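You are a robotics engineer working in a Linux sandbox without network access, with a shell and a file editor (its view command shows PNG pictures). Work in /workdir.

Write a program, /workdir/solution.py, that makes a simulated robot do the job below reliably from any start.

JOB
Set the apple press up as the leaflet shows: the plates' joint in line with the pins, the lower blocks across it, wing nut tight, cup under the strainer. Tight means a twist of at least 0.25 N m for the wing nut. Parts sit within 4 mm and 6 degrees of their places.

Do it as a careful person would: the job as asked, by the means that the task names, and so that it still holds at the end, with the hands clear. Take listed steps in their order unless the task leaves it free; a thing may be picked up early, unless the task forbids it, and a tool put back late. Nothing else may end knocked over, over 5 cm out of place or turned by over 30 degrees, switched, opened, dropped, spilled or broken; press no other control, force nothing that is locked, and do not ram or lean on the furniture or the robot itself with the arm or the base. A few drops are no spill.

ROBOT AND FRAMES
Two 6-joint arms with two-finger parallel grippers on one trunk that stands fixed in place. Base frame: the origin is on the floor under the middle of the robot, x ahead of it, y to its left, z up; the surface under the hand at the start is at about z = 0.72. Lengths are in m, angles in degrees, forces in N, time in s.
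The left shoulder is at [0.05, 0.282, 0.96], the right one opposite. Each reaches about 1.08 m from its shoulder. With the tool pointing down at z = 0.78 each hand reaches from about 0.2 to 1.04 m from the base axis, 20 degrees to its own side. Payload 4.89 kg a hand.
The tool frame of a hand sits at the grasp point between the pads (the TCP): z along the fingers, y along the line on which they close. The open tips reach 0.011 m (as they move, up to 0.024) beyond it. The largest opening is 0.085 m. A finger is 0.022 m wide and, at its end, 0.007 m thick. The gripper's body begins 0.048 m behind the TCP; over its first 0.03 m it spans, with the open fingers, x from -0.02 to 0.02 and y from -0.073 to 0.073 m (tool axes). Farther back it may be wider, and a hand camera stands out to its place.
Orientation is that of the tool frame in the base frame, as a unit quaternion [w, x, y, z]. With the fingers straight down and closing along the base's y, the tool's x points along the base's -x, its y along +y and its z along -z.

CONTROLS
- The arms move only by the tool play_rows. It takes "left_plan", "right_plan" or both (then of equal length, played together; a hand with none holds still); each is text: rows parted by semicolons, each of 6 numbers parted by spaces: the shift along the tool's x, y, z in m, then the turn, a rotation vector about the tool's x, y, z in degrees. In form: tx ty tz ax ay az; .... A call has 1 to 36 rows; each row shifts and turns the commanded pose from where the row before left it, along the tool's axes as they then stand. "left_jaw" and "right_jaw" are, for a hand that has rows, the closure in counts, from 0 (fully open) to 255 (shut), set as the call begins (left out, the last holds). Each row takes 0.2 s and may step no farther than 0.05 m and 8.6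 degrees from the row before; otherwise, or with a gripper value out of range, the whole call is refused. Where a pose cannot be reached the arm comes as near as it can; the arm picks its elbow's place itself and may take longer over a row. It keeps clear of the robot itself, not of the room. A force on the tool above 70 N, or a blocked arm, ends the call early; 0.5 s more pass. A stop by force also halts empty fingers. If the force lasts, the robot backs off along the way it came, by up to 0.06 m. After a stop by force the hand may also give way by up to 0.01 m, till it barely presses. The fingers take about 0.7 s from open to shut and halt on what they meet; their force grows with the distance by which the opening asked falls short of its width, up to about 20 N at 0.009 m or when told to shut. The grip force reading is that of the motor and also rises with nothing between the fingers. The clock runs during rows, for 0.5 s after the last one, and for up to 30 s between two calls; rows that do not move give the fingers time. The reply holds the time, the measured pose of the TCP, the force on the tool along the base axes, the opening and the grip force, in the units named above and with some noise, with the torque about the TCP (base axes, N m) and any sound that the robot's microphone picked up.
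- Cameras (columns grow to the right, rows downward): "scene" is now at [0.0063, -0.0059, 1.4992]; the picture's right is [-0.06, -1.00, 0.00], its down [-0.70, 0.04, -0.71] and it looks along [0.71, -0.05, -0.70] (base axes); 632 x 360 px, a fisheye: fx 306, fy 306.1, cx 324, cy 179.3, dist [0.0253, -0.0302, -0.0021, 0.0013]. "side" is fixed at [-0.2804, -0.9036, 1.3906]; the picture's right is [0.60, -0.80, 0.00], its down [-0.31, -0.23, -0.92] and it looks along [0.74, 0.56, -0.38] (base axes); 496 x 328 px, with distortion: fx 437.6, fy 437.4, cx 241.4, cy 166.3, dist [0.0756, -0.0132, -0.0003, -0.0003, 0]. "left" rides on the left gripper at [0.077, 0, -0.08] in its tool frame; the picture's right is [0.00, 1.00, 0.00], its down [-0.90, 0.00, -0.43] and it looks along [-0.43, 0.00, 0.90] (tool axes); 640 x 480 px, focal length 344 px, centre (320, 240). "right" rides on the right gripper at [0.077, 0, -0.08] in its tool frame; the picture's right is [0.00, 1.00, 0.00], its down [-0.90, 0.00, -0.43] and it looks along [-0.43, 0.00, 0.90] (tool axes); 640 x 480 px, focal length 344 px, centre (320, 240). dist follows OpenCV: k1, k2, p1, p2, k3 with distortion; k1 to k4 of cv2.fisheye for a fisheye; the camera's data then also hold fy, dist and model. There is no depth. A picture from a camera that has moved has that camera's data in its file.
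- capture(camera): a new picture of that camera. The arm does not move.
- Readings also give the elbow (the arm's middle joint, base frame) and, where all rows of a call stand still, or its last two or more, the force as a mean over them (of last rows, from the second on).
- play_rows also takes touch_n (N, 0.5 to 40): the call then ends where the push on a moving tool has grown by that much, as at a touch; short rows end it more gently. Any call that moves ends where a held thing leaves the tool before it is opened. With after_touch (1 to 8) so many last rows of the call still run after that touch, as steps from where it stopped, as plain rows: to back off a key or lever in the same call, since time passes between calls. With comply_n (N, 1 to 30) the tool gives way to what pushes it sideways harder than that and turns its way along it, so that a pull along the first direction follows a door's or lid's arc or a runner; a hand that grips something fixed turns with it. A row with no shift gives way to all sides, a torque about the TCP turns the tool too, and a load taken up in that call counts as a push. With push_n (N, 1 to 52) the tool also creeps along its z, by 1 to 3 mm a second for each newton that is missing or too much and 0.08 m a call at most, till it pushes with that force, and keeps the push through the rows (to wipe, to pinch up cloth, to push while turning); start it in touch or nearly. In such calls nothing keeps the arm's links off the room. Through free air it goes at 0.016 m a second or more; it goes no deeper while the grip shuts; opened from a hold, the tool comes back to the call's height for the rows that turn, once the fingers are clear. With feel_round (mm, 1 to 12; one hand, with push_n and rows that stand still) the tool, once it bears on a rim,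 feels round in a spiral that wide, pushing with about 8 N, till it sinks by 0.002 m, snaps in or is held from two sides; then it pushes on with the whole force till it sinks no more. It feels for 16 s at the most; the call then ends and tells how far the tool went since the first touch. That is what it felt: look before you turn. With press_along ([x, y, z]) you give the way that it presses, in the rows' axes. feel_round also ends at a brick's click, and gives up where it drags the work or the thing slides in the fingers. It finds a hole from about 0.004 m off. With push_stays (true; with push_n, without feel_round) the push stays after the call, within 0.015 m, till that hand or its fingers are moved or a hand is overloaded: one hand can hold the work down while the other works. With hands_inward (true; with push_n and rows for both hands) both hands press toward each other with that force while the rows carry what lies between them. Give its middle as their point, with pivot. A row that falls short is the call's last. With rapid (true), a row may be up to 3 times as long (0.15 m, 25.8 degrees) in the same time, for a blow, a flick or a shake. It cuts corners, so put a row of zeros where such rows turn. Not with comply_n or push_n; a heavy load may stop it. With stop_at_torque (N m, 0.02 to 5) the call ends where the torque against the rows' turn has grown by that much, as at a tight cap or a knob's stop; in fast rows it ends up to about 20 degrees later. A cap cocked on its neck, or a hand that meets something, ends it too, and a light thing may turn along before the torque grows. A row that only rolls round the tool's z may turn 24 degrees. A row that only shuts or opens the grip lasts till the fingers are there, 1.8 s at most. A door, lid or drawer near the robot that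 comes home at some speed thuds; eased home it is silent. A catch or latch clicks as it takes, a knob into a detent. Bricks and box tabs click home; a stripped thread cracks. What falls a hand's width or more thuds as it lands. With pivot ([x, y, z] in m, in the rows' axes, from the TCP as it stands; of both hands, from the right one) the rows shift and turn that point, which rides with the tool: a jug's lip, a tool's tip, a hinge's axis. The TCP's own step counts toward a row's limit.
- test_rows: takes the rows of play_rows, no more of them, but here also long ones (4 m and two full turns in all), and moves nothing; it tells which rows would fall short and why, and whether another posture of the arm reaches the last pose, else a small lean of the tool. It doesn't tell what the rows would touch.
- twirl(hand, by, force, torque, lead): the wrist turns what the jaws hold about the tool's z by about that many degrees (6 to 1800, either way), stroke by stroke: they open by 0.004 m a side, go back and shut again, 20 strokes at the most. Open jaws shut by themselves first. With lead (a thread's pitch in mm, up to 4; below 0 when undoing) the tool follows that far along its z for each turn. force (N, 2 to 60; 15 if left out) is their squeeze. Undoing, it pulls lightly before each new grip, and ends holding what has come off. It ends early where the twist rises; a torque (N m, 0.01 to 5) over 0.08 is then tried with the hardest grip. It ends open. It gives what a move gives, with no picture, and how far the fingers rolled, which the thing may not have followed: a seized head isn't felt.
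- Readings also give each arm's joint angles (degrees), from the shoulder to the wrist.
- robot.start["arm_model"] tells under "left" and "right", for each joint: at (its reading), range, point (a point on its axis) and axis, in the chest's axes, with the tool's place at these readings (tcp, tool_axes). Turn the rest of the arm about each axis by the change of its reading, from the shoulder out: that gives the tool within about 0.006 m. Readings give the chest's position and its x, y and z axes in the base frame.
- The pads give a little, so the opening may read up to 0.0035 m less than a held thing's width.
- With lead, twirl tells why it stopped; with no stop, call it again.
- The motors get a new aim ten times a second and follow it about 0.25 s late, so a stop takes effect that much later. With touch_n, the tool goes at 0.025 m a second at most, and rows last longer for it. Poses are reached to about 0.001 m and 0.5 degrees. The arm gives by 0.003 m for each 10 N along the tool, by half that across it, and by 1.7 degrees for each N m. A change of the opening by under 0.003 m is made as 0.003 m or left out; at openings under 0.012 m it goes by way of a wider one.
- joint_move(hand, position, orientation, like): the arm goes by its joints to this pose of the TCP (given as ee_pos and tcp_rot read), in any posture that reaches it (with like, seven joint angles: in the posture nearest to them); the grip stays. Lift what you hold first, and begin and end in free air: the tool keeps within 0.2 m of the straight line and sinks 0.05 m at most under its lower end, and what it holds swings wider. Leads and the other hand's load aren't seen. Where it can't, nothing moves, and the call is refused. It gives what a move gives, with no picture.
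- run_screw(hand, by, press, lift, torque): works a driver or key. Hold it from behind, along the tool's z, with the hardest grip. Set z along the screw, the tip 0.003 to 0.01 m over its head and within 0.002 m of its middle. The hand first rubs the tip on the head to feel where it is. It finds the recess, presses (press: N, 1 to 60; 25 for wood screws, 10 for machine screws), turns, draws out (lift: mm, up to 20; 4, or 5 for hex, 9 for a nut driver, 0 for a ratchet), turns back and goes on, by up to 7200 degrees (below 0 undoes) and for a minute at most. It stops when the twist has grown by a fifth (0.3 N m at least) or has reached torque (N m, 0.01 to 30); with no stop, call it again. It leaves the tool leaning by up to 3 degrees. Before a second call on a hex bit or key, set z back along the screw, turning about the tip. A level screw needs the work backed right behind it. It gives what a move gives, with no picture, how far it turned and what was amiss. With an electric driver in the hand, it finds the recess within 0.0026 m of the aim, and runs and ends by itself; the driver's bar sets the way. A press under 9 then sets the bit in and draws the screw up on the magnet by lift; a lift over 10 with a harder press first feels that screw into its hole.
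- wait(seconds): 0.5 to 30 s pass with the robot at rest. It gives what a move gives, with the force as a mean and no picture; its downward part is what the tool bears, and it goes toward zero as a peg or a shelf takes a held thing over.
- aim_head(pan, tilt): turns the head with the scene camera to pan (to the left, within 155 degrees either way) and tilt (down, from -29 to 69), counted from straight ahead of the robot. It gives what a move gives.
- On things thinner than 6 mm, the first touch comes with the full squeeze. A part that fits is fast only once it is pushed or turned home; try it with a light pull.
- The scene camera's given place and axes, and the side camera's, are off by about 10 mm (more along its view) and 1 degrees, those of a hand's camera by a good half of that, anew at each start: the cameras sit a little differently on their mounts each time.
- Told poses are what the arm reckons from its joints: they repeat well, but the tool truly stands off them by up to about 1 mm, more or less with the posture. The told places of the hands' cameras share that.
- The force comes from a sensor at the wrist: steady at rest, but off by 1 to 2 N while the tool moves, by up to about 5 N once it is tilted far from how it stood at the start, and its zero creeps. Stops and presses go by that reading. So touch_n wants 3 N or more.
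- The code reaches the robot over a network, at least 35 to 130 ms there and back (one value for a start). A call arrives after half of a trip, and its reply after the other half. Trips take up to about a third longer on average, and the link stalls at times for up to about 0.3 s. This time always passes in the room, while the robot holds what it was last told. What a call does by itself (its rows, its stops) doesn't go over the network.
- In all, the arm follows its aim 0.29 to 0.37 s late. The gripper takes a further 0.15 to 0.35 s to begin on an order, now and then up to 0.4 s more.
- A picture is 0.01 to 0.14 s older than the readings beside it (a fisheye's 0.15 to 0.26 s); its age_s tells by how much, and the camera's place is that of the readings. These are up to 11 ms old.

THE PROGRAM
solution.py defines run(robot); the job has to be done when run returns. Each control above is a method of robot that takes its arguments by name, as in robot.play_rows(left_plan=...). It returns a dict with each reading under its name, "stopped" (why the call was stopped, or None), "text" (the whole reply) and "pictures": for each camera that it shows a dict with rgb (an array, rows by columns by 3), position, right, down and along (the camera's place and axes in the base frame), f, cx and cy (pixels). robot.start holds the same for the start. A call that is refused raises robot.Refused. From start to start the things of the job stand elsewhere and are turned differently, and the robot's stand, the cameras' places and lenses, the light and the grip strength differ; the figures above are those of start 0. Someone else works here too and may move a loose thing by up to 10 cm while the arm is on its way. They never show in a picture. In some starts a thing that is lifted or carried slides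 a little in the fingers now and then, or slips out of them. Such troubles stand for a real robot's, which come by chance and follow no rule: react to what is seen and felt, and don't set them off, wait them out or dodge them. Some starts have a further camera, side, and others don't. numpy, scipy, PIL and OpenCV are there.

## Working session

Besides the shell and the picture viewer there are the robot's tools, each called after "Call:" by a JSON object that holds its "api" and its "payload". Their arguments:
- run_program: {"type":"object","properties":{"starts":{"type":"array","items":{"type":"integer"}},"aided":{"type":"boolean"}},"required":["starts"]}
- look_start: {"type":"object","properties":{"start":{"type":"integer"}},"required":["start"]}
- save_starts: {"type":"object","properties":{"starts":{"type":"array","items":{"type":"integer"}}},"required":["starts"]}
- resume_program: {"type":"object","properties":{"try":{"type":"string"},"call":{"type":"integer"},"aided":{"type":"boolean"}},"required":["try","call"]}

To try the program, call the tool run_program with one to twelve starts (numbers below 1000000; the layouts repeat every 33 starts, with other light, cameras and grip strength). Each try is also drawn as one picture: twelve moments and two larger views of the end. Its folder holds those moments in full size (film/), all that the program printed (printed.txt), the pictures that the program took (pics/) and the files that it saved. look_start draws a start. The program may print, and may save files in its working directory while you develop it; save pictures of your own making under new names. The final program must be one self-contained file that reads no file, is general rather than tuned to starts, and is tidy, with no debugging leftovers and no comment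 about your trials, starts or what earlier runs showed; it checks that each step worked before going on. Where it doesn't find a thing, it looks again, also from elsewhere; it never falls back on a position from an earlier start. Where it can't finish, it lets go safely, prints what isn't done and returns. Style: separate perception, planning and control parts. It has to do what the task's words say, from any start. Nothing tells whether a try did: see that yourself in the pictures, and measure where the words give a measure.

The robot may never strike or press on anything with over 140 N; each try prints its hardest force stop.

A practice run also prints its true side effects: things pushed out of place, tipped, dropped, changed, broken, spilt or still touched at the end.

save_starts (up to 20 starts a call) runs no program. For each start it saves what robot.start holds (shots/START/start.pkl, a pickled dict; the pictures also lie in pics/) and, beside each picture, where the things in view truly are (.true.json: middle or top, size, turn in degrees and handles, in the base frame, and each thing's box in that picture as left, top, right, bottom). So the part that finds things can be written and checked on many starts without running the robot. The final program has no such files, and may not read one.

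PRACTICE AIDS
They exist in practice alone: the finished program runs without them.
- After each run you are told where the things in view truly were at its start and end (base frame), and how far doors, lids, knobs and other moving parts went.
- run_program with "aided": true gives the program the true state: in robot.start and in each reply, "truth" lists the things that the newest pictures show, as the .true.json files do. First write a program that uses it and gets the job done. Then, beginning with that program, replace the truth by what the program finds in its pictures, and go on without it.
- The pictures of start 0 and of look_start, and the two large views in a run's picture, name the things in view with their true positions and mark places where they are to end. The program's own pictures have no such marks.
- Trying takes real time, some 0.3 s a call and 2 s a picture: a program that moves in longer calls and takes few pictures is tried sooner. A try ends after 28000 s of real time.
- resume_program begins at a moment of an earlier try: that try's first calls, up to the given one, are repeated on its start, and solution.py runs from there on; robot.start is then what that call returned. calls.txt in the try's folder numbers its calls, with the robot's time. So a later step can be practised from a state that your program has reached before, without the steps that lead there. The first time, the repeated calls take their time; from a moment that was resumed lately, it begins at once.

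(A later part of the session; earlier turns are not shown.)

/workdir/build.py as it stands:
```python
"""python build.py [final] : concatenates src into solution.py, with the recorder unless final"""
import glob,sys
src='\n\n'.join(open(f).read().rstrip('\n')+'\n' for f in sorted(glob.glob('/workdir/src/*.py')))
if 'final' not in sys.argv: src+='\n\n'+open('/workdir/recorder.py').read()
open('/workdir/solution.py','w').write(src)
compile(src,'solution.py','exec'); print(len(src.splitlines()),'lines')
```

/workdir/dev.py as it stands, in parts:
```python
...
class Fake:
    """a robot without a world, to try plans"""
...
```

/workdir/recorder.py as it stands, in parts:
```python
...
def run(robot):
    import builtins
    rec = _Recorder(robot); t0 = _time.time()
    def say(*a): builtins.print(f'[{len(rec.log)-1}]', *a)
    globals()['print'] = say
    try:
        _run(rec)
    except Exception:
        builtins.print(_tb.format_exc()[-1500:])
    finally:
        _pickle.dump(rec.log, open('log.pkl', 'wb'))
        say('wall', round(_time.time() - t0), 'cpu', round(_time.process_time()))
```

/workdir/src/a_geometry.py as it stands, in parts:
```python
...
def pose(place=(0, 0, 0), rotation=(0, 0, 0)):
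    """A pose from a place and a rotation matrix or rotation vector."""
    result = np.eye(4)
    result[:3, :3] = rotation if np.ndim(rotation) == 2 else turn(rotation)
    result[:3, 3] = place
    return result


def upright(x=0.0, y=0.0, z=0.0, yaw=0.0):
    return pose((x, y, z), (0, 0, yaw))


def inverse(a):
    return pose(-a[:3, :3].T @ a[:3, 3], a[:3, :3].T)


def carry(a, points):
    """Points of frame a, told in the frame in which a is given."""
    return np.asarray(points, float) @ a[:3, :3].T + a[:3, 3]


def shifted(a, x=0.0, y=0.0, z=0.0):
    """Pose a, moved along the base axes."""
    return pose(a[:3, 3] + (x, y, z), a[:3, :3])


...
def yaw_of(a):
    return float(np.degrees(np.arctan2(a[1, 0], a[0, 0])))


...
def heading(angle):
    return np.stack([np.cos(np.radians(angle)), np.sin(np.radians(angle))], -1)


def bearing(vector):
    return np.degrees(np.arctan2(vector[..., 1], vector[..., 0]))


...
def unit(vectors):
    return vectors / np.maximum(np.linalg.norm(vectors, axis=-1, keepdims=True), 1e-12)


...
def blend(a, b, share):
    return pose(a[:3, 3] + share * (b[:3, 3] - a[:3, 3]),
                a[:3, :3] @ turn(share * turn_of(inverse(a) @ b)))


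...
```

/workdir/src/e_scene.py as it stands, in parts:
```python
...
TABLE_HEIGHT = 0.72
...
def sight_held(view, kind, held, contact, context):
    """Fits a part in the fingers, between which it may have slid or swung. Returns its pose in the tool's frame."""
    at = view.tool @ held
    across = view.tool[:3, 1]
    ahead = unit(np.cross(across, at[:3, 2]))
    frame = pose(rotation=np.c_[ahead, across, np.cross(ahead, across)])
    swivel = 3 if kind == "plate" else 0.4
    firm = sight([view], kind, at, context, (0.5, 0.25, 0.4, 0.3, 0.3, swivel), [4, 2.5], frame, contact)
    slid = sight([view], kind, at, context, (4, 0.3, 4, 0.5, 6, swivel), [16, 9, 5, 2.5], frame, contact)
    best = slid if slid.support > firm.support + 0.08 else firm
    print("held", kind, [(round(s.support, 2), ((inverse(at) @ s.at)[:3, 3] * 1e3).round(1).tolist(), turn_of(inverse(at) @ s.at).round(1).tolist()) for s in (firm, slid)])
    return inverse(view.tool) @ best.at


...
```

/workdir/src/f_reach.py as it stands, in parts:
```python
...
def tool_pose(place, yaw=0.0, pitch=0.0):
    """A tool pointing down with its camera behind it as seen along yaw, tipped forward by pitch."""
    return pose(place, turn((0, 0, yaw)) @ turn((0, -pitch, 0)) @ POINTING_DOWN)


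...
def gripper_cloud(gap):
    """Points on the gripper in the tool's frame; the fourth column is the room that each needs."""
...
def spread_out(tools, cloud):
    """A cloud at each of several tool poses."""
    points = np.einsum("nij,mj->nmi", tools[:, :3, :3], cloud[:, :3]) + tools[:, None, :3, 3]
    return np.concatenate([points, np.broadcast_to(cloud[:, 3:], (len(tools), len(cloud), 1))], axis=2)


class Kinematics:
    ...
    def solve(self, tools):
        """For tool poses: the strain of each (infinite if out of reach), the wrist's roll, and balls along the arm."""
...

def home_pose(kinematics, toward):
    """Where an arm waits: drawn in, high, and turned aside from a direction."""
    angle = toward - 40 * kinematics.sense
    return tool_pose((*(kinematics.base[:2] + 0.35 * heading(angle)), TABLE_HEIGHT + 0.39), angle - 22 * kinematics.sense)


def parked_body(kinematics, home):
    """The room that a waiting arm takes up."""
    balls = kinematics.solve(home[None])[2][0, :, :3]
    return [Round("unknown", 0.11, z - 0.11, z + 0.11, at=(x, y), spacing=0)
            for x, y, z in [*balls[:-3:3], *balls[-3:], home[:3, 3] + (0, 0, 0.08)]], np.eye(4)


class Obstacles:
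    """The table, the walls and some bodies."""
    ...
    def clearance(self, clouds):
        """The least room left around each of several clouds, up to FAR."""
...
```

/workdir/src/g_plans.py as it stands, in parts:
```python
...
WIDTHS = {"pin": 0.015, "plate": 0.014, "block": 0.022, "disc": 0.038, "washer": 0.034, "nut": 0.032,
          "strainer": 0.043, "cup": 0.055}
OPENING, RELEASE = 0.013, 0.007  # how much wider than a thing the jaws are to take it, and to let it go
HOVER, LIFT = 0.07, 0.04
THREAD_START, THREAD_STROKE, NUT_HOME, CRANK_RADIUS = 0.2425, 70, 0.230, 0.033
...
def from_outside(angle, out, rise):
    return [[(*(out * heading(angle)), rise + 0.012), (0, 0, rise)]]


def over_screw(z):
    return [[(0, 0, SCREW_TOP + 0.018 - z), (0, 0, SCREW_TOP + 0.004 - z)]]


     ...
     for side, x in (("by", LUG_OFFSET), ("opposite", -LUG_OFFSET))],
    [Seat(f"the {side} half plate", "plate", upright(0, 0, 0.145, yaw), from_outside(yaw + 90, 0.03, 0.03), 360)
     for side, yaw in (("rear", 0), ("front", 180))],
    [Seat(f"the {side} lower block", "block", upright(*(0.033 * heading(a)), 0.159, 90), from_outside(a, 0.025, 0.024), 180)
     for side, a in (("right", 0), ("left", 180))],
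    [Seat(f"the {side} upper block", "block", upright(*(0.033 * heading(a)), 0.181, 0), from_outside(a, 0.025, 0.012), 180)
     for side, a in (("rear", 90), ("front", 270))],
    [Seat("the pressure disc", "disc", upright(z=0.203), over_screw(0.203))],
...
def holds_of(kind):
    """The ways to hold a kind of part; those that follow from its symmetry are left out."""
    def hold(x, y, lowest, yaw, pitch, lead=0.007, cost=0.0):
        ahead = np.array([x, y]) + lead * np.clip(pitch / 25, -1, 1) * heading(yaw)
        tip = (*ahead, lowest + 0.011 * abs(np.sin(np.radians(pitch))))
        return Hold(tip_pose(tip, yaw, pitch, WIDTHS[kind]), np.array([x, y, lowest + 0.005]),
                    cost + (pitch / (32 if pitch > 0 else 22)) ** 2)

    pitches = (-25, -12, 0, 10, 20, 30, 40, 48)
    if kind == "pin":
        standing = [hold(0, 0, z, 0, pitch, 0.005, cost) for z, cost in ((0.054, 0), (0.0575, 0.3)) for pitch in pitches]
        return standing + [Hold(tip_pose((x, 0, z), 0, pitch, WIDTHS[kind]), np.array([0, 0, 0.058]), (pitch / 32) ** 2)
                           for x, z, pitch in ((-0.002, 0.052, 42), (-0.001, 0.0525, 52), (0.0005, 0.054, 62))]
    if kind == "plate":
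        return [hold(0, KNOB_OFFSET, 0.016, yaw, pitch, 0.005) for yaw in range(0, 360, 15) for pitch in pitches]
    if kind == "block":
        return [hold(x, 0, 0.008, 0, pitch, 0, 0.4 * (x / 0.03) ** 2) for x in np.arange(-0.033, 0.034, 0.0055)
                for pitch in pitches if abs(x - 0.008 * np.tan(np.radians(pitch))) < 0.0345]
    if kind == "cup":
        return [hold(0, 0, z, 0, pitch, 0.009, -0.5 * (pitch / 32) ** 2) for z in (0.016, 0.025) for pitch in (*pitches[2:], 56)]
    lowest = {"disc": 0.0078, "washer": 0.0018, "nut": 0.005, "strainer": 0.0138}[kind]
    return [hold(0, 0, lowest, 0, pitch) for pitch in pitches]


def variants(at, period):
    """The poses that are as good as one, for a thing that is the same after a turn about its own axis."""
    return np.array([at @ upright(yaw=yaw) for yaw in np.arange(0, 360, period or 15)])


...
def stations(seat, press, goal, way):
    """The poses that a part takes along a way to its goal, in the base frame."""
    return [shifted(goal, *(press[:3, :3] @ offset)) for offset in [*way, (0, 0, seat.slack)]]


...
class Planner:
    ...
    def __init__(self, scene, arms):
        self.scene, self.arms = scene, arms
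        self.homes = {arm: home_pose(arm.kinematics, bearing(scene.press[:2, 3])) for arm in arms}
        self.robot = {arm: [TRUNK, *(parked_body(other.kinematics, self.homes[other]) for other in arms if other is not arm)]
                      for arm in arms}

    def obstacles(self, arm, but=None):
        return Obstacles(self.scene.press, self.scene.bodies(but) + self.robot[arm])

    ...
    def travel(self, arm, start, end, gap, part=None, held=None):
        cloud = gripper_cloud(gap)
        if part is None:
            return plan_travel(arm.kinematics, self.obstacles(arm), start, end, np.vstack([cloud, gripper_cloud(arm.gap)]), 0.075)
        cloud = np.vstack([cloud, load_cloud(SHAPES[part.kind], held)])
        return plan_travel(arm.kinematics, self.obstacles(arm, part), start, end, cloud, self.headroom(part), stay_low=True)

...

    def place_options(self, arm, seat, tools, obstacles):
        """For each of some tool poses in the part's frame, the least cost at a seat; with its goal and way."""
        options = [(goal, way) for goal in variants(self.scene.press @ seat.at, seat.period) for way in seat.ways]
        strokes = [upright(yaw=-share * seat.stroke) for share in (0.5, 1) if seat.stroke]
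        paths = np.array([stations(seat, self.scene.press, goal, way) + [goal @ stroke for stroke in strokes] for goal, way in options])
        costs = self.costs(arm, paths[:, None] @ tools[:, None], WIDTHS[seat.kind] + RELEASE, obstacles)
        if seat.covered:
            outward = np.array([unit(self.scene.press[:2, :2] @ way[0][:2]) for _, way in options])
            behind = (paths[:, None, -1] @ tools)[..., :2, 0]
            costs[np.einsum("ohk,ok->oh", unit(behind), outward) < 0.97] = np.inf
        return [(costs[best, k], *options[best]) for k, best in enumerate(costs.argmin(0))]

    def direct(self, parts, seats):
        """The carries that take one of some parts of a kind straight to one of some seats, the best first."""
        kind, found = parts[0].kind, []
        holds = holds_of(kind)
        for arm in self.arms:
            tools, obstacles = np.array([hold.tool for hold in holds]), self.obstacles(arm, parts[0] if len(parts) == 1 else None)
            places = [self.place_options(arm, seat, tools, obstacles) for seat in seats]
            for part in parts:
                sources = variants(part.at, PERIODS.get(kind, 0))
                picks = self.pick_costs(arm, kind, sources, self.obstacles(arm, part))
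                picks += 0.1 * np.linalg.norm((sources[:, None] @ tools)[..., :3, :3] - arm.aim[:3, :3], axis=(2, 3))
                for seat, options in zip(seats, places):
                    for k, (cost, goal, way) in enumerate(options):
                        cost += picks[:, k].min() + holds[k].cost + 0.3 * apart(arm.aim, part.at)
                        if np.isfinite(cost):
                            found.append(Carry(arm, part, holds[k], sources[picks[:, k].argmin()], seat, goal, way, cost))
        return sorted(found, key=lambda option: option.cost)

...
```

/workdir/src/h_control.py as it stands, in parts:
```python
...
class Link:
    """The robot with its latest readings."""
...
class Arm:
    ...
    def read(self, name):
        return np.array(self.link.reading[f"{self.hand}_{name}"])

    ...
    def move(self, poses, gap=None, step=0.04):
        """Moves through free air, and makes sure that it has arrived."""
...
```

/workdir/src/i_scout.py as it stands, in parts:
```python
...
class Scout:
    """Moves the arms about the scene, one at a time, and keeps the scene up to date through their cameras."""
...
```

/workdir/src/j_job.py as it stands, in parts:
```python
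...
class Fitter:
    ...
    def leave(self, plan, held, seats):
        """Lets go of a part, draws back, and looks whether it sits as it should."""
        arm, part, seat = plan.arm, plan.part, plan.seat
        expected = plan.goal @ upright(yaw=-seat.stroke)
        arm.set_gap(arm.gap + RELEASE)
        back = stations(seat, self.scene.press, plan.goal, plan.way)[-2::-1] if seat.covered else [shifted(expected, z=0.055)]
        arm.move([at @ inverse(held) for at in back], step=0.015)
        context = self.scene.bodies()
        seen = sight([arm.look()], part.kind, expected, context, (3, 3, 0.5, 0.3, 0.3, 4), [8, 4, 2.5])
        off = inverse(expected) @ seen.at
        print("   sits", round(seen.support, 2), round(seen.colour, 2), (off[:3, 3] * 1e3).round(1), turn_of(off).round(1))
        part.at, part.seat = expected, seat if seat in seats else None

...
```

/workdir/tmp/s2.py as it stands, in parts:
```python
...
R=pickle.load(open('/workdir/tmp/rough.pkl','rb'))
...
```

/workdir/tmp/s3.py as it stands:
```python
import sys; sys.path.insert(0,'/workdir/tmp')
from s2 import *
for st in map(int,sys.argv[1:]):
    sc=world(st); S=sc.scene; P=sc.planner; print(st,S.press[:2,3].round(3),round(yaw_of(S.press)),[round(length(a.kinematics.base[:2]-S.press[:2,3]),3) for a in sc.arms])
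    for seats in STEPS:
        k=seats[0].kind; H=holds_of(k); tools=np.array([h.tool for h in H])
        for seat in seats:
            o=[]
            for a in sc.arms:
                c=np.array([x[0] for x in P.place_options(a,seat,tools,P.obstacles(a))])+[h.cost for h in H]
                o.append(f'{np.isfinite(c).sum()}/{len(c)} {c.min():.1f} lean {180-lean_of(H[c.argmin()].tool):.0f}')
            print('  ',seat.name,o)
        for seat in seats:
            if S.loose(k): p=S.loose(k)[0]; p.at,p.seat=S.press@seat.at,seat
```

```bash
cd /workdir && python - <<'E'
p='/workdir/src/g_plans.py'; s=open(p).read()
s=s.replace('''def over_screw(z):''','''def from_sides(angle, aside, out, rise):
    """Ways that ask for less reach than the one from outside."""
    return [[(*(out * heading(angle) + aside * heading(angle + side)), rise + 0.012), (*(out * heading(angle)), rise), (0, 0, rise)]
            for side in (90, -90)]


def over_screw(z):''')
s=s.replace('''upright(0, 0, 0.145, yaw), from_outside(yaw + 90, 0.03, 0.03), 360)''','''upright(0, 0, 0.145, yaw),
          from_outside(yaw + 90, 0.035, 0.03) + from_sides(yaw + 90, 0.1, 0.011, 0.031), 360)''')
s=s.replace('''0.181, 0), from_outside(a, 0.025, 0.012), 180)''','''0.181, 0),
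          from_outside(a, 0.025, 0.012) + from_sides(a, 0.08, 0, 0.008), 180)''')
s=s.replace('''    return [shifted(goal, *(press[:3, :3] @ offset)) for offset in [*way, (0, 0, seat.slack)]]
''','''    return [shifted(goal, *(press[:3, :3] @ offset)) for offset in [*way, (0, 0, seat.slack)]]
''')
a=s.index('    def place_options'); b=s.index('    def direct(')
s=s[:a]+'''    def place_options(self, arm, seat, tools, obstacles):
        """For each of some tool poses in the part's frame, the least cost at a seat; with its goal and way."""
        options = [(goal, way) for goal in variants(self.scene.press @ seat.at, seat.period) for way in seat.ways]
        costs = []
        for goal, way in options:
            route = stations(seat, self.scene.press, goal, way)
            route += [blend(*route[:2], 0.5), *(goal @ upright(yaw=-share * seat.stroke) for share in (0.5, 1) if seat.stroke)]
            paths = np.array(route) @ tools[:, None]
            if seat.covered:
                outward = unit(self.scene.press[:2, :2] @ way[0][:2])
                extra = np.where(unit(paths[:, 0, :2, 0]) @ outward < 0.97, np.inf, 0)
            else:
                last = goal @ upright(yaw=-seat.stroke) @ tools
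                paths = np.concatenate([paths, (last @ pose((0, 0, -RETREAT)))[:, None]], axis=1)
                extra = 0.2 * (len(way) - 2)
            costs.append(self.costs(arm, paths, WIDTHS[seat.kind] + RELEASE, obstacles) + extra)
        costs = np.array(costs)
        return [(costs[best, k], *options[best]) for k, best in enumerate(costs.argmin(0))]

'''+s[b:]
s=s.replace('HOVER, LIFT = 0.07, 0.04','HOVER, LIFT, RETREAT = 0.07, 0.04, 0.055')
s=s.replace('''                for pitch in pitches if abs(x''','''                for pitch in (*pitches, 55) if abs(x''')
s=s.replace('for yaw in range(0, 360, 15) for pitch in pitches]','for yaw in range(0, 360, 15) for pitch in (*pitches, 55)]')
open(p,'w').write(s)
E
sed -i 's/        k=seats\[0\].kind; H=/        k=seats[0].kind; H=/; s/            print(.  .,seat.name,o)/            if "rear" in seat.name or "-v" in sys.argv: print("  ",seat.name,o)/; s/map(int,sys.argv\[1:\])/[int(a) for a in sys.argv[1:] if a!="-v"]/' tmp/s3.py; time python tmp/s3.py 5 26 18 12 29 32 27 23 3 7
```

```text
5 [ 0.9   -0.064] -90 [0.969, 0.912]
   the rear half plate ['1/216 4.2 lean 55', '3/216 4.0 lean 55']
   the rear upper block ['3/108 5.1 lean 55', '10/108 3.1 lean 40']
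26 [ 0.86  -0.008] -90 [0.907, 0.9]
   the rear half plate ['4/216 3.2 lean 40', '4/216 3.0 lean 40']
   the rear upper block ['16/108 2.0 lean 30', '19/108 1.8 lean 30']
18 [ 0.86  -0.064] -90 [0.935, 0.876]
   the rear half plate ['3/216 4.0 lean 55', '4/216 2.9 lean 40']
   the rear upper block ['13/108 2.5 lean 40', '24/108 1.6 lean 20']
12 [0.828 0.   ] -90 [0.875, 0.875]
   the rear half plate ['7/216 2.7 lean 40', '7/216 2.7 lean 40']
   the rear upper block ['25/108 1.3 lean 20', '25/108 1.3 lean 20']
29 [ 0.852 -0.056] -90 [0.924, 0.872]
   the rear half plate ['4/216 3.5 lean 48', '4/216 2.9 lean 40']
   the rear upper block ['15/108 2.3 lean 30', '25/108 1.4 lean 20']
32 [ 0.828 -0.008] -90 [0.879, 0.871]
   the rear half plate ['7/216 2.7 lean 40', '7/216 2.6 lean 40']
   the rear upper block ['25/108 1.3 lean 20', '25/108 1.3 lean 20']
27 [ 0.844 -0.056] -90 [0.917, 0.864]
   the rear half plate ['4/216 3.1 lean 40', '7/216 2.8 lean 40']
   the rear upper block ['16/108 1.9 lean 30', '25/108 1.3 lean 20']
23 [ 0.82  -0.016] -90 [0.876, 0.861]
   the rear half plate ['7/216 2.6 lean 40', '9/216 2.6 lean 40']
   the rear upper block ['25/108 1.3 lean 20', '25/108 1.2 lean 20']
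3 [0.828 0.   ] -90 [0.875, 0.875]
   the rear half plate ['7/216 2.7 lean 40', '7/216 2.7 lean 40']
   the rear upper block ['25/108 1.3 lean 20', '25/108 1.3 lean 20']
7 [ 0.812 -0.056] -90 [0.89, 0.835]
   the rear half plate ['7/216 2.7 lean 40', '23/216 1.2 lean 0']
   the rear upper block ['23/108 1.3 lean 20', '31/108 0.9 lean 10']
real	2m13.554s
user	2m55.510s
sys	0m1.274s
```

```bash
cd /workdir && cat > tmp/s4.py <<'E'
import sys; sys.path.insert(0,'/workdir/tmp')
from s2 import *
for st in range(33):
    rob=Fake(st); link=Link(rob); Scout.spot_press=lambda self:R[st][0]; sc=Scout(link); P=sc.planner; o=[]
    for a in sc.arms:
        for T in (a.aim,P.homes[a]):
            s,r,b=a.kinematics.solve(T[None]); c=np.concatenate([spread_out(T[None],gripper_cloud(.085)),b],1)
            lv=carry(inverse(sc.scene.press),c[0,:,:3])
            o.append(f'{s[0]:.1f} r{r[0]:.0f} c{P.obstacles(a).clearance(c)[0]*1e3:.0f} w{(lv[:,0]-c[0,:,3]).min():.2f}')
        o.append('OK' if P.travel(a,a.aim,P.homes[a],.085) is not None else 'FAIL')
    print(st,sc.scene.press[:2,3].round(2),round(yaw_of(sc.scene.press)),o)
E
python tmp/s4.py
```

```text
0 [0.8 0. ] -90 ['0.0 r-4 c12 w-0.49', '0.0 r1 c12 w-0.71', 'OK', '0.0 r-3 c12 w0.22', '0.0 r-1 c12 w0.14', 'OK']
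1 [0.69 0.05] -90 ['0.0 r0 c12 w-0.44', '0.0 r1 c12 w-0.68', 'OK', '0.0 r-6 c12 w0.28', '0.0 r-1 c12 w0.19', 'OK']
2 [0.73 0.  ] -90 ['0.0 r-20 c12 w-0.46', '0.0 r1 c12 w-0.71', 'OK', '0.0 r3 c12 w0.18', '0.0 r-1 c12 w0.14', 'OK']
3 [0.83 0.  ] -90 ['0.0 r-15 c12 w-0.47', '0.0 r1 c12 w-0.71', 'OK', '0.0 r-8 c12 w0.22', '0.0 r-1 c12 w0.14', 'OK']
4 [0.74 0.  ] -90 ['0.0 r-19 c12 w-0.46', '0.0 r1 c12 w-0.71', 'OK', '0.0 r-10 c12 w0.23', '0.0 r-1 c12 w0.14', 'OK']
5 [ 0.9  -0.06] -90 ['0.0 r-16 c12 w-0.54', '0.0 r1 c5 w-0.76', 'OK', '0.0 r-8 c12 w0.16', '0.0 r-1 c12 w0.08', 'OK']
6 [0.72 0.15] -90 ['0.0 r-4 c12 w-0.34', '0.0 r1 c12 w-0.61', 'OK', '0.0 r6 c12 w0.30', '0.0 r-1 c12 w0.29', 'OK']
7 [ 0.81 -0.06] -90 ['0.0 r-10 c12 w-0.54', '0.0 r1 c12 w-0.75', 'OK', '0.0 r-6 c12 w0.17', '0.0 r-1 c12 w0.09', 'OK']
8 [ 0.78 -0.12] -90 ['0.0 r-19 c12 w-0.58', '0.0 r1 c-27 w-0.79', 'FAIL', '0.0 r-2 c12 w0.10', '0.0 r-1 c12 w0.03', 'OK']
9 [0.78 0.11] -90 ['0.0 r5 c12 w-0.40', '0.0 r1 c12 w-0.63', 'OK', '0.0 r24 c12 w0.12', '0.0 r-1 c12 w0.25', 'OK']
10 [0.77 0.  ] -90 ['0.0 r-13 c12 w-0.48', '0.0 r1 c12 w-0.71', 'OK', '0.0 r-9 c12 w0.23', '0.0 r-1 c12 w0.14', 'OK']
11 [ 0.8  -0.12] -90 ['0.0 r-35 c12 w-0.61', '0.0 r1 c-29 w-0.79', 'FAIL', '0.0 r-8 c12 w0.09', '0.0 r-1 c12 w0.03', 'OK']
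12 [0.83 0.  ] -90 ['0.0 r-15 c12 w-0.46', '0.0 r1 c12 w-0.71', 'OK', '0.0 r1 c12 w0.20', '0.0 r-0 c12 w0.14', 'OK']
13 [0.81 0.06] -90 ['0.0 r4 c12 w-0.44', '0.0 r1 c12 w-0.67', 'OK', '0.0 r24 c12 w0.08', '0.0 r-1 c12 w0.20', 'OK']
14 [ 0.78 -0.08] -90 ['0.0 r-19 c12 w-0.54', '0.0 r1 c-2 w-0.76', 'FAIL', '0.0 r-16 c12 w0.15', '0.0 r-1 c12 w0.07', 'OK']
15 [ 0.68 -0.09] -90 ['0.0 r-26 c12 w-0.56', '0.0 r1 c-3 w-0.76', 'FAIL', '0.0 r-12 c12 w0.12', '0.0 r-1 c12 w0.06', 'OK']
16 [0.66 0.03] -90 ['0.0 r3 c12 w-0.47', '0.0 r1 c12 w-0.69', 'OK', '0.0 r-3 c12 w0.25', '0.0 r-1 c12 w0.17', 'OK']
17 [0.78 0.06] -90 ['0.0 r-9 c12 w-0.42', '0.0 r1 c12 w-0.67', 'OK', '0.0 r12 c12 w0.17', '0.0 r-1 c12 w0.20', 'OK']
18 [ 0.86 -0.06] -90 ['0.0 r-28 c12 w-0.53', '0.0 r1 c6 w-0.75', 'OK', '0.0 r0 c12 w0.14', '0.0 r-1 c12 w0.08', 'OK']
19 [ 0.83 -0.07] -90 ['0.0 r-13 c12 w-0.55', '0.0 r1 c1 w-0.76', 'OK', '0.0 r-13 c12 w0.15', '0.0 r-1 c12 w0.07', 'OK']
20 [0.74 0.24] -90 ['0.0 r24 c12 w-0.34', '0.0 r1 c12 w-0.54', 'OK', '0.0 r33 c12 w0.14', '0.0 r-1 c12 w0.38', 'OK']
21 [0.7 0.1] -90 ['0.0 r6 c12 w-0.42', '0.0 r1 c12 w-0.65', 'OK', '0.0 r11 c12 w0.20', '0.0 r-1 c12 w0.24', 'OK']
22 [0.59 0.52] -50 ['0.0 r29 c12 w-0.35', '0.0 r1 c12 w-0.56', 'OK', '0.1 r43 c12 w0.13', '0.0 r-0 c12 w0.10', 'OK']
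23 [ 0.82 -0.02] -90 ['0.0 r-11 c12 w-0.48', '0.0 r1 c12 w-0.72', 'OK', '0.0 r-10 c12 w0.21', '0.0 r-1 c12 w0.13', 'OK']
24 [0.84 0.1 ] -90 ['0.0 r-3 c12 w-0.39', '0.0 r1 c12 w-0.64', 'OK', '0.0 r5 c12 w0.26', '0.0 r-1 c12 w0.24', 'OK']
25 [0.72 0.02] -90 ['0.0 r-13 c12 w-0.46', '0.0 r1 c12 w-0.70', 'OK', '0.0 r-2 c12 w0.23', '0.0 r-1 c12 w0.16', 'OK']
26 [ 0.86 -0.01] -90 ['0.0 r-8 c12 w-0.50', '0.0 r1 c12 w-0.72', 'OK', '0.0 r5 c12 w0.15', '0.0 r-1 c12 w0.14', 'OK']
27 [ 0.84 -0.06] -90 ['0.0 r-26 c12 w-0.53', '0.0 r1 c11 w-0.75', 'OK', '0.0 r-4 c12 w0.17', '0.0 r-1 c12 w0.09', 'OK']
28 [ 0.78 -0.03] -90 ['0.0 r-12 c12 w-0.51', '0.0 r1 c12 w-0.73', 'OK', '0.0 r-8 c12 w0.19', '0.0 r-1 c12 w0.11', 'OK']
29 [ 0.85 -0.06] -90 ['0.0 r-18 c12 w-0.52', '0.0 r1 c11 w-0.75', 'OK', '0.0 r-17 c12 w0.19', '0.0 r-1 c12 w0.09', 'OK']
30 [0.8  0.06] -90 ['0.0 r-12 c12 w-0.43', '0.0 r1 c12 w-0.67', 'OK', '0.0 r11 c12 w0.16', '0.0 r-1 c12 w0.20', 'OK']
31 [0.78 0.01] -90 ['0.0 r-15 c12 w-0.47', '0.0 r1 c12 w-0.71', 'OK', '0.0 r4 c12 w0.18', '0.0 r-1 c12 w0.15', 'OK']
32 [ 0.83 -0.01] -90 ['0.0 r-11 c12 w-0.49', '0.0 r1 c12 w-0.72', 'OK', '0.0 r-7 c12 w0.22', '0.0 r-1 c12 w0.14', 'OK']
```

```bash
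cd /workdir && python - <<'E'
p='/workdir/src/f_reach.py'; s=open(p).read()
a=s.index('def home_pose'); b=s.index('def parked_body')
s=s[:a]+'''def home_pose(kinematics, press):
    """Where an arm waits: drawn in, high, and turned aside from the press as far as the walls allow."""
    angles = bearing(press[:2, 3]) - kinematics.sense * np.array([40, 30, 20, 10, 0])
    homes = np.array([tool_pose((*(kinematics.base[:2] + 0.35 * heading(angle)), TABLE_HEIGHT + 0.39),
                                angle - 22 * kinematics.sense) for angle in angles])
    clear = Obstacles(press, []).clearance(kinematics.solve(homes)[2] + (0, 0, 0, 0.04)) > 0
    return homes[clear.argmax() if clear.any() else -1]


'''+s[b:]
open(p,'w').write(s)
p='/workdir/src/g_plans.py'; s=open(p).read()
s=s.replace('home_pose(arm.kinematics, bearing(scene.press[:2, 3]))','home_pose(arm.kinematics, scene.press)')
open(p,'w').write(s)
p='/workdir/src/e_scene.py'; s=open(p).read()
s=s.replace('best = slid if slid.support > firm.support + 0.08 else firm','best = slid if slid.support > firm.support + 0.2 else firm')
s=s.replace('(0.5, 0.25, 0.4, 0.3, 0.3, swivel)','(0.3, 0.25, 0.1, 0.3, 0.1, swivel)')
open(p,'w').write(s)
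p='/workdir/src/j_job.py'; s=open(p).read()
s=s.replace('''        back = stations(seat, self.scene.press, plan.goal, plan.way)[-2::-1] if seat.covered else [shifted(expected, z=0.055)]
        arm.move([at @ inverse(held) for at in back], step=0.015)
''','''        back = [at @ inverse(held) for at in stations(seat, self.scene.press, plan.goal, plan.way)[-2::-1]]
        arm.move(back if seat.covered else [arm.aim @ pose((0, 0, -RETREAT))], step=0.015)
''')
open(p,'w').write(s)
p='/workdir/recorder.py'; s=open(p).read()
s=s.replace("    def say(*a): builtins.print(f'[{len(rec.log)-1}]', *a)","""    again = []
    def say(*a):
        builtins.print(f'[{len(rec.log)-1}]', *a)
        if str(a[0]).startswith('Trying'):
            again.append(1)
            if len(again) >= 4: raise RuntimeError('dev abort')""")
s=s.replace("[-1500:]","[-500:]")
open(p,'w').write(s)
E
python tmp/s4.py | grep -c FAIL; python build.py
```

```text
0
1959 lines
```

Call:
{"api": "run_program", "payload": {"starts": [1,2,5,7], "aided": true}}

```text
start 1: the program ran to its end; ended at 819 s after 407 calls; force stops 0; side effects: none; picture: runs/021_start1/film.png
truly, at the start (base frame, m): basket pin middle [0.546, 0.425, 0.757], turned -111.0 degrees; basket pin middle [0.59, 0.408, 0.757], turned -111.0 degrees; half plate middle [0.655, 0.228, 0.736], turned 6.0 degrees; half plate middle [0.733, 0.363, 0.736], turned 4.0 degrees; oak block middle [0.676, -0.429, 0.731], turned -12.0 degrees; oak block middle [0.452, -0.094, 0.731], turned 102.0 degrees; oak block middle [0.661, -0.521, 0.731], turned 64.0 degrees; oak block middle [0.733, -0.314, 0.731], turned 118.0 degrees; iron pressure disc middle [0.484, 0.302, 0.729], turned -109.0 degrees; brass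 washer middle [0.686, -0.189, 0.724], turned 84.0 degrees; little strainer middle [0.64, -0.297, 0.73], turned 166.0 degrees; green enamel cup middle [0.52, -0.344, 0.744], turned -136.0 degrees; wing nut middle [0.486, 0.013, 0.735], turned -32.0 degrees; leaflet middle [0.942, -0.366, 0.853], turned -86.0 degrees; pin holder middle [0.568, 0.416, 0.737], turned -21.0 degrees
truly, at the end (base frame, m): basket pin middle [0.687, 0.131, 0.858], turned -171.0 degrees; basket pin middle [0.686, -0.041, 0.858], turned -171.0 degrees; half plate middle [0.653, 0.045, 0.881], turned 90.0 degrees; half plate middle [0.719, 0.046, 0.881], turned -90.0 degrees; oak block middle [0.687, 0.013, 0.89], turned 0.0 degrees; oak block middle [0.654, 0.046, 0.912], turned 90.0 degrees; oak block middle [0.719, 0.045, 0.912], turned 89.0 degrees; oak block middle [0.687, 0.079, 0.89], turned 180.0 degrees; iron pressure disc middle [0.687, 0.046, 0.932], turned 172.0 degrees; brass washer middle [0.687, 0.045, 0.945], turned 39.0 degrees; little strainer middle [0.686, -0.097, 0.799], turned -164.0 degrees; green enamel cup middle [0.686, -0.099, 0.756], turned -1.0 degrees; wing nut middle [0.687, 0.045, 0.965], turned 39.0 degrees
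0.48, [0.0, 0.2, -0.0], [0.0, 0.0, 0.1]), (0.61, [-0.5, 0.2, -0.8], [0.0, 2.1, 0.1])]
[190]    seat True [0.2 0.2 1.3]
[194]    sits 0.47 0.99 [ 0.4  0.1 -0.3] [0.  0.2 0.3]
[194] plan right the left lower block 1.94 lean 20
[197]    moved block [ 0.1  0.  -0.2]
[206] held block [(0.22, [-0.0, -0.2, -0.0], [0.0, -0.0, -0.4]), (0.57, [-1.7, 0.1, -3.0], [-0.0, 6.7, -0.0])]
[213]    seat True [-0.1  0.1 -0.2]
[217]    sits 0.5 0.98 [-1.6  0.6  0.1] [-0.  -0.   0.1]
[217] plan right the front upper block 1.29 lean 0
[220]    moved block [ 1.3 -0.7 -0. ]
[229] held block [(0.59, [-0.3, 0.4, 0.0], [-0.0, 0.0, -0.5]), (0.66, [-0.8, 0.3, 1.7], [-0.1, 2.8, -0.3])]
[236]    seat True [-0.1  0.  -0.1]
[240]    sits 0.8 1.0 [ 0.  -0.1  0.2] [-0.  0. -0.]
[240] plan right the rear upper block 1.3 lean 0
[243]    moved block [-0.5  0.4 -0. ]
[255] held block [(0.55, [0.0, -0.3, -0.0], [0.0, -0.0, 0.3]), (0.69, [-1.3, 0.1, 2.3], [-0.0, 2.3, -0.0])]
[262]    seat False [-0.1 -0.1 -0.9]
[266]    sits 0.81 1.0 [-0.5  0.4  0.2] [-0.  -0.  -0.5]
[266] plan right the pressure disc 0.18 lean 0
[269]    moved disc [ 0.2 -0.3 -0.4]
[278] held disc [(0.6, [-0.8, -0.0, 0.1], [-0.0, -0.1, 0.0]), (0.65, [-1.1, -0.0, 0.5], [0.0, -0.3, 0.0])]
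[285]    seat True [-0.2  0.   0.6]
[289]    sits 0.7 0.98 [-0.3  0.6 -0.6] [0.  0.1 0. ]
[289] plan right the washer 1.36 lean 10
[294]    moved washer [ 0.4 -0.2 -0.2]
[303] held washer [(0.72, [-0.1, -0.0, 0.0], [-0.0, -0.0, 0.0]), (0.8, [0.5, -0.1, -0.4], [-0.1, -2.3, -0.0])]
[310]    seat True [-0.1 -0.5 -0.7]
[314]    sits 0.64 0.89 [-0.9 -0.4  0.1] [-0. -0. -0.]
[314] plan right the wing nut 0.4 lean 0
[317]    moved nut [0.3 0.1 0. ]
[326] held nut [(0.5, [0.6, -0.0, 0.1], [0.0, -0.0, -1.0]), (0.51, [0.7, -0.0, 0.2], [0.1, -0.1, -1.0])]
[333]    seat True [ 0.1 -0.8 -1. ]
[335]    rise 0.0
[340]    sits 0.7 0.95 [-0.5 -0.9 -0.4] [0.  0.  2.9]
[355] twist 0.49 turned 2179
[357] plan right the strainer 1.23 lean 0
[360]    moved strainer [-0.1 -0.1 -0. ]
[369] held strainer [(0.68, [-0.3, -0.1, 0.0], [0.0, -0.0, -0.0]), (0.69, [-1.0, 0.0, 0.8], [0.0, 0.2, -0.0])]
[376]    seat True [-0.5  0.3  0.3]
[380]    sits 0.77 0.86 [0.3 0.6 0.3] [ 0.  -0.1 -0. ]
[380] plan right the cup 1.77 lean 30
[383]    moved cup [-0.3 -1.  -0.4]
[392] held cup [(0.26, [0.6, -0.1, 0.2], [-0.0, 0.1, -0.0]), (0.49, [2.0, 0.0, 0.7], [0.0, -1.1, 0.0])]
[399]    seat True [ 0.  -0.6  1.9]
[403]    sits 0.54 0.91 [ 2.5 -0.5  0.6] [ 0.1  0.1 -0. ]
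[407] wall 690 cpu 78

start 2: the program ran to its end; ended at 303 s after 140 calls; force stops 0; side effects: none; picture: runs/021_start2/film.png
truly, at the start (base frame, m): basket pin middle [0.564, 0.315, 0.757], turned -82.0 degrees; basket pin middle [0.612, 0.322, 0.757], turned -82.0 degrees; half plate middle [0.888, -0.004, 0.736], turned 143.0 degrees; half plate middle [0.588, 0.161, 0.736], turned 12.0 degrees; oak block middle [0.725, -0.338, 0.731], turned 168.0 degrees; oak block middle [0.588, -0.537, 0.731], turned 133.0 degrees; oak block middle [0.71, -0.251, 0.731], turned 134.0 degrees; oak block middle [0.594, -0.326, 0.731], turned -171.0 degrees; iron pressure disc middle [0.839, 0.46, 0.729], turned 145.0 degrees; brass washer middle [0.65, -0.45, 0.724], turned -97.0 degrees; little strainer middle [0.717, -0.492, 0.73], turned 171.0 degrees; green enamel cup middle [0.548, -0.441, 0.744], turned 102.0 degrees; wing nut middle [0.836, -0.354, 0.735], turned -97.0 degrees; pin holder middle [0.588, 0.319, 0.737], turned 8.0 degrees
truly, at the end (base frame, m): basket pin middle [0.737, -0.091, 0.858], turned -24.0 degrees; basket pin middle [0.737, 0.08, 0.858], turned 154.0 degrees; half plate middle [0.888, -0.004, 0.736], turned 143.0 degrees; half plate middle [0.769, -0.005, 0.881], turned -90.0 degrees; oak block middle [0.725, -0.338, 0.731], turned 168.0 degrees; oak block middle [0.588, -0.537, 0.731], turned 133.0 degrees; oak block middle [0.71, -0.251, 0.731], turned 134.0 degrees; oak block middle [0.594, -0.326, 0.731], turned -171.0 degrees; iron pressure disc middle [0.839, 0.46, 0.729], turned 145.0 degrees; brass washer middle [0.65, -0.45, 0.724], turned -97.0 degrees; little strainer middle [0.717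, -0.492, 0.73], turned 171.0 degrees; green enamel cup middle [0.548, -0.441, 0.744], turned 102.0 degrees; wing nut middle [0.836, -0.354, 0.735], turned -97.0 degrees; pin holder middle [0.588, 0.319, 0.737], turned 8.0 degrees
[30] right 9 6 0.6802608543134945 [ 0.69  0.22 -2.95  0.15 -0.34  0.11  4.91 -2.61  0.71 -0.03]
[52] left 7 6 0.6255410632399965 [-5.43 -1.13  0.3   0.08 -0.2   0.01 -0.26 -0.6  -1.08 -0.01]
[52] plan left the pin opposite the spout 1.31 lean 10
[55]    moved pin [-0.9 -0.4  0.4]
[64] held pin [(0.56, [0.3, -1.0, 0.0], [-0.6, -0.0, 0.0]), (0.67, [0.1, -1.2, 1.3], [-1.0, 0.4, 0.0])]
[71]    seat True [ 0.2 -0.4  5.3]
[74] held pin [(0.61, [0.1, 0.4, 0.0], [0.1, 0.0, -0.0]), (0.69, [-1.8, 0.3, 1.5], [0.0, 1.5, 0.0])]
[81]    seat False [ 0.8 -0.5 -0.4]
[85]    sits 0.64 0.89 [-0.3  0.2  0.1] [-0.2  0.  -0. ]
[85] plan right the pin by the spout 1.63 lean 10
[95]    moved pin [-0.1 -0.2  0. ]
[106] held pin [(0.53, [0.0, -0.5, 0.0], [-0.4, 0.0, -0.0]), (0.59, [1.3, -1.0, 0.6], [-0.8, -1.8, -0.0])]
[113]    seat False [ 0.1 -0.2 -1.3]
[117]    sits 0.61 0.95 [-0.6  0.5  0.1] [ 0.  0. -0.]
[117] plan right the rear half plate 0.46 lean 0
[120]    moved plate [-0.6 -0.5 -0.2]
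[129] held plate [(0.5, [0.3, -0.1, -0.1], [0.0, -0.0, 0.3]), (0.63, [0.1, 0.4, -1.9], [2.2, 0.2, 0.3])]
[136]    seat True [ 0.4 -0.5 -0.5]
[140]    sits 0.72 0.99 [ 0.7 -1.1 -0.4] [-0.  -0.   0.4]
[140] Trying again: there is no way to take a plate to its place.
[140] Trying again: there is no way to take a plate to its place.
[140] Trying again: there is no way to take a plate to its place.
[140] Trying again: there is no way to take a plate to its place.
eption occurred:

Traceback (most recent call last):
  File "solution.py", line 1954, in run
    _run(rec)
    ~~~~^^^^^
  File "solution.py", line 1916, in run
    fitter.fill(seats)
    ~~~~~~~~~~~^^^^^^^
  File "solution.py", line 1754, in fill
    print(f"Trying again: {mishap}.")
    ~~~~~^^^^^^^^^^^^^^^^^^^^^^^^^^^^
  File "solution.py", line 1951, in say
    if len(again) >= 4: raise RuntimeError('dev abort')
                        ^^^^^^^^^^^^^^^^^^^^^^^^^^^^^^^
RuntimeError: dev abort

[140] wall 275 cpu 54

start 5: the program ran to its end; ended at 835 s after 426 calls; force stops 0; side effects: none; picture: runs/021_start5/film.png
truly, at the start (base frame, m): basket pin middle [0.813, 0.275, 0.757], turned -82.0 degrees; basket pin middle [0.86, 0.281, 0.757], turned -82.0 degrees; half plate middle [0.993, 0.19, 0.736], turned 12.0 degrees; half plate middle [0.739, 0.175, 0.736], turned -91.0 degrees; oak block middle [0.769, -0.631, 0.731], turned -85.0 degrees; oak block middle [0.664, -0.514, 0.731], turned -61.0 degrees; oak block middle [0.633, -0.186, 0.731], turned -174.0 degrees; oak block middle [0.688, -0.328, 0.731], turned -43.0 degrees; iron pressure disc middle [0.755, 0.41, 0.729], turned 123.0 degrees; brass washer middle [0.837, -0.491, 0.724], turned 168.0 degrees; little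 strainer middle [0.948, -0.493, 0.73], turned 164.0 degrees; green enamel cup middle [0.863, -0.396, 0.744], turned 69.0 degrees; wing nut middle [0.701, -0.11, 0.735], turned 11.0 degrees
truly, at the end (base frame, m): basket pin middle [0.887, 0.031, 0.858], turned -128.0 degrees; basket pin middle [0.887, -0.141, 0.858], turned -66.0 degrees; half plate middle [0.854, -0.056, 0.881], turned 89.0 degrees; half plate middle [0.92, -0.056, 0.881], turned -90.0 degrees; oak block middle [0.92, -0.057, 0.912], turned 90.0 degrees; oak block middle [0.854, -0.056, 0.912], turned 90.0 degrees; oak block middle [0.886, -0.088, 0.89], turned -180.0 degrees; oak block middle [0.887, -0.023, 0.89], turned 0.0 degrees; iron pressure disc middle [0.887, -0.056, 0.932], turned 80.0 degrees; brass washer middle [0.887, -0.055, 0.945], turned -162.0 degrees; little strainer middle [0.887, -0.198, 0.799], turned -76.0 degrees; green enamel cup middle [0.887, -0.199, 0.756], turned 113.0 degrees; wing nut middle [0.887, -0.055, 0.965], turned 30.0 degrees
 20
[189]    moved block [ 0.4  0.3 -0.4]
[198] held block [(0.43, [-0.1, 0.0, -0.0], [0.0, 0.0, -0.1]), (0.44, [-0.3, 0.0, -0.4], [0.0, 0.5, -0.2])]
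[205]    seat True [ 0.3 -0.5 -0.1]
[209]    sits 0.28 0.8 [-1.1 -1.2  0. ] [ 0.  -0.   0.3]
[209] plan right the front upper block 1.22 lean 10
[214]    moved block [ 0.7  0.7 -0.1]
[223] held block [(0.29, [0.0, -0.0, 0.0], [-0.0, 0.0, 0.1]), (0.31, [-1.3, 0.1, 1.3], [-0.2, 0.5, 0.2])]
[230]    seat True [ 0.  -0.3  0.1]
[234]    sits 0.67 0.97 [-1.5 -0.5  0.1] [-0.  -0.  -0.1]
[234] plan right the rear upper block 3.17 lean 40
[237]    moved block [ 0.9  0.5 -0.2]
[246] held block [(0.37, [-0.0, 0.1, -0.0], [0.0, 0.0, -0.2]), (0.4, [0.6, 0.0, -0.5], [0.0, -0.5, -0.2])]
[253]    seat True [-0.3 -0.4 -0.1]
[257]    sits 0.76 0.98 [-1.9  0.1  0. ] [ 0.   0.1 -0.2]
[257] plan left the pressure disc 1.1 lean 30
[264]    moved disc [ 0.4 -0.  -0.3]
[273] held disc [(0.6, [-0.2, 0.2, 0.1], [0.2, -0.0, -0.0]), (0.82, [-0.8, -0.1, 0.9], [-0.3, -0.3, -0.0])]
[282]    seat True [-0.1 -0.5  1. ]
[286]    sits 0.83 0.94 [ 0.5 -0.1 -0.7] [0.  0.1 0. ]
[286] plan right the washer 1.66 lean 20
[293]    moved washer [ 0.6  0.3 -0.2]
[302] held washer [(0.69, [0.0, -0.0, 0.0], [0.0, -0.0, -0.0]), (0.76, [0.8, -0.0, -0.6], [0.0, -2.1, 0.0])]
[309]    seat True [-0.1  0.6 -0.6]
[313]    sits 0.49 0.9 [-1.1  0.2  0.4] [-0.  -0.1 -0. ]
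[313] plan right the wing nut 0.53 lean 20
[316]    moved nut [-0.7  0.3 -0.3]
[325] held nut [(0.48, [0.2, 0.0, 0.0], [0.0, -0.0, 0.6]), (0.48, [0.4, 0.0, -0.0], [-0.3, 0.7, -0.1])]
[332]    seat True [ 0.1  0.2 -1.6]
[334]    rise 0.0
[339]    sits 0.61 0.92 [-1.6 -0.2 -0.5] [ 0.   0.1 -1.6]
[354] twist 0.57 turned 2189
[356] plan right the strainer 1.36 lean 10
[361] Trying again: something near the strainer has been moved.
[367] plan right the strainer 1.4 lean 10
[370] Trying again: something near the strainer has been moved.
[376] plan right the strainer 1.29 lean 10
[379]    moved strainer [-0.4 -0.4 -0. ]
[388] held strainer [(0.54, [-0.3, -0.0, 0.0], [-0.0, -0.0, -0.0]), (0.6, [-1.3, 0.1, 1.1], [0.0, 0.1, 0.0])]
[395]    seat True [0.3 0.1 0.2]
[399]    sits 0.62 0.76 [-0.7 -0.4  0.7] [ 0.  -0.1 -0. ]
[399] plan right the cup 1.45 lean 30
[402]    moved cup [ 0.4 -0.6 -0.6]
[411] held cup [(0.33, [0.4, -0.1, 0.2], [-0.0, 0.0, -0.0]), (0.53, [1.3, 0.1, 0.2], [0.1, -2.1, 0.0])]
[418]    seat True [0.7 0.3 2. ]
[422]    sits 0.42 0.82 [ 3.7 -0.4  0.4] [ 0.   0.1 -0. ]
[426] wall 679 cpu 61

start 7: the program ran to its end; ended at 907 s after 450 calls; force stops 0; side effects: none; picture: runs/021_start7/film.png
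truly, at the start (base frame, m): basket pin middle [0.776, 0.281, 0.757], turned -73.0 degrees; basket pin middle [0.822, 0.296, 0.757], turned -73.0 degrees; half plate middle [0.988, -0.01, 0.736], turned 133.0 degrees; half plate middle [0.813, 0.164, 0.736], turned -109.0 degrees; oak block middle [0.687, -0.5, 0.731], turned -118.0 degrees; oak block middle [0.626, -0.624, 0.731], turned -161.0 degrees; oak block middle [0.546, -0.18, 0.731], turned 149.0 degrees; oak block middle [0.982, -0.459, 0.731], turned -20.0 degrees; iron pressure disc middle [0.597, 0.155, 0.729], turned -176.0 degrees; brass washer middle [0.851, -0.299, 0.724], turned 92.0 degrees; little strainer middle [0.769, -0.575, 0.73], turned 30.0 degrees; green enamel cup middle [0.704, -0.336, 0.744], turned 132.0 degrees; wing nut middle [0.597, -0.455, 0.735], turned 90.0 degrees
truly, at the end (base frame, m): basket pin middle [0.787, 0.031, 0.858], turned -132.0 degrees; basket pin middle [0.787, -0.141, 0.858], turned -56.0 degrees; half plate middle [0.821, -0.055, 0.881], turned -90.0 degrees; half plate middle [0.756, -0.055, 0.881], turned 90.0 degrees; oak block middle [0.821, -0.056, 0.912], turned 90.0 degrees; oak block middle [0.755, -0.055, 0.912], turned -90.0 degrees; oak block middle [0.788, -0.023, 0.89], turned 180.0 degrees; oak block middle [0.788, -0.088, 0.89], turned 0.0 degrees; iron pressure disc middle [0.787, -0.055, 0.932], turned 167.0 degrees; brass washer middle [0.788, -0.055, 0.945], turned 62.0 degrees; little strainer middle [0.788, -0.198, 0.799], turned 90.0 degrees; green enamel cup middle [0.788, -0.2, 0.756], turned 177.0 degrees; wing nut middle [0.787, -0.055, 0.965], turned -165.0 degrees
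block 1.75 lean 20
[213]    moved block [-0.4  0.3 -0. ]
[222] held block [(0.45, [-0.2, -0.0, -0.0], [-0.0, 0.0, -0.1]), (0.51, [-1.0, 0.0, -0.2], [0.1, 0.8, 0.0])]
[229]    seat True [ 0.2 -0.2 -0.4]
[233]    sits 0.65 0.71 [ 0.4 -0.6  0.1] [-0.   0.2 -0.2]
[233] plan right the front upper block 1.18 lean 0
[238]    moved block [-0.6 -0.1  0.1]
[250] held block [(0.54, [-0.5, -0.0, 0.0], [0.0, 0.0, -0.0]), (0.66, [-1.0, -0.1, 0.3], [0.0, 1.2, 0.1])]
[257]    seat True [0.  0.1 0.4]
[261]    sits 0.58 1.0 [-0.7 -0.7  0.1] [-0.   0.   0.3]
[261] plan right the rear upper block 1.33 lean 10
[266]    moved block [-0.3  0.  -0.3]
[271] off [-0.0001613   0.00041556  0.00110165] 0.0
[273] Trying again: the block was not in the fingers.
[281] plan right the rear upper block 1.37 lean 0
[284]    moved block [ 0.1 -0.5  0.5]
[295] held block [(0.47, [-0.4, 0.2, -0.0], [0.0, 0.0, -0.4]), (0.54, [-0.6, 0.1, 0.2], [0.0, 0.8, -0.3])]
[302]    seat True [-0.4  0.4  0.2]
[306]    sits 0.71 0.99 [0.2 0.8 0. ] [-0.  -0.   0.2]
[306] plan right the pressure disc 0.35 lean 0
[309]    moved disc [ 0.1 -0.1  0.1]
[318] held disc [(0.69, [-0.1, -0.0, -0.0], [-0.1, 0.0, -0.0]), (0.69, [-0.1, -0.0, -0.1], [-0.1, -0.0, -0.0])]
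[325]    seat True [-0.4  0.1 -0.6]
[329]    sits 0.75 0.98 [ 0.3 -0.5 -0.4] [0. 0. 0.]
[329] plan right the washer 1.25 lean 10
[332]    moved washer [-0.8 -0.1 -0.1]
[341] held washer [(0.73, [0.0, -0.0, -0.0], [-0.0, -0.0, 0.0]), (0.81, [1.1, 0.0, -1.0], [-0.0, -2.3, -0.0])]
[348]    seat True [-0.3  0.5 -0.5]
[352]    sits 0.63 0.91 [0.6 0.1 0.1] [ 0. -0. -0.]
[352] plan right the wing nut 0.6 lean 0
[357]    moved nut [ 0.2  0.2 -0. ]
[368] held nut [(0.48, [-0.6, -0.0, -0.0], [-0.0, -0.0, 0.8]), (0.49, [-0.8, -0.0, 0.1], [-0.1, 0.2, 0.8])]
[375]    seat True [-0.8  0.1 -1.5]
[377]    rise 0.1
[382]    sits 0.61 0.95 [-0.8 -0.  -0.2] [-0.1 -0.  -0.7]
[398] twist 0.48 turned 2197
[400] plan right the strainer 1.36 lean 0
[403]    moved strainer [-0.5  0.1 -0. ]
[412] held strainer [(0.67, [-0.2, 0.0, 0.0], [0.1, -0.0, -0.0]), (0.67, [-0.2, 0.0, 0.1], [0.1, -0.4, 0.0])]
[419]    seat True [-0.3  0.  -0.1]
[423]    sits 0.82 0.88 [-0.2 -0.8  0.3] [ 0.  -0.1 -0. ]
[423] plan right the cup 1.42 lean 30
[426]    moved cup [-0.1 -0.4 -0.5]
[435] held cup [(0.33, [0.2, -0.0, 0.1], [-0.1, -0.0, 0.0]), (0.52, [1.2, -0.0, 0.5], [-0.0, -1.1, -0.0])]
[442]    seat True [ 0.4 -0.6  1. ]
[446]    sits 0.58 0.91 [ 2.4 -1.5  0.5] [-0.   0.1 -0. ]
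[450] wall 751 cpu 75
```

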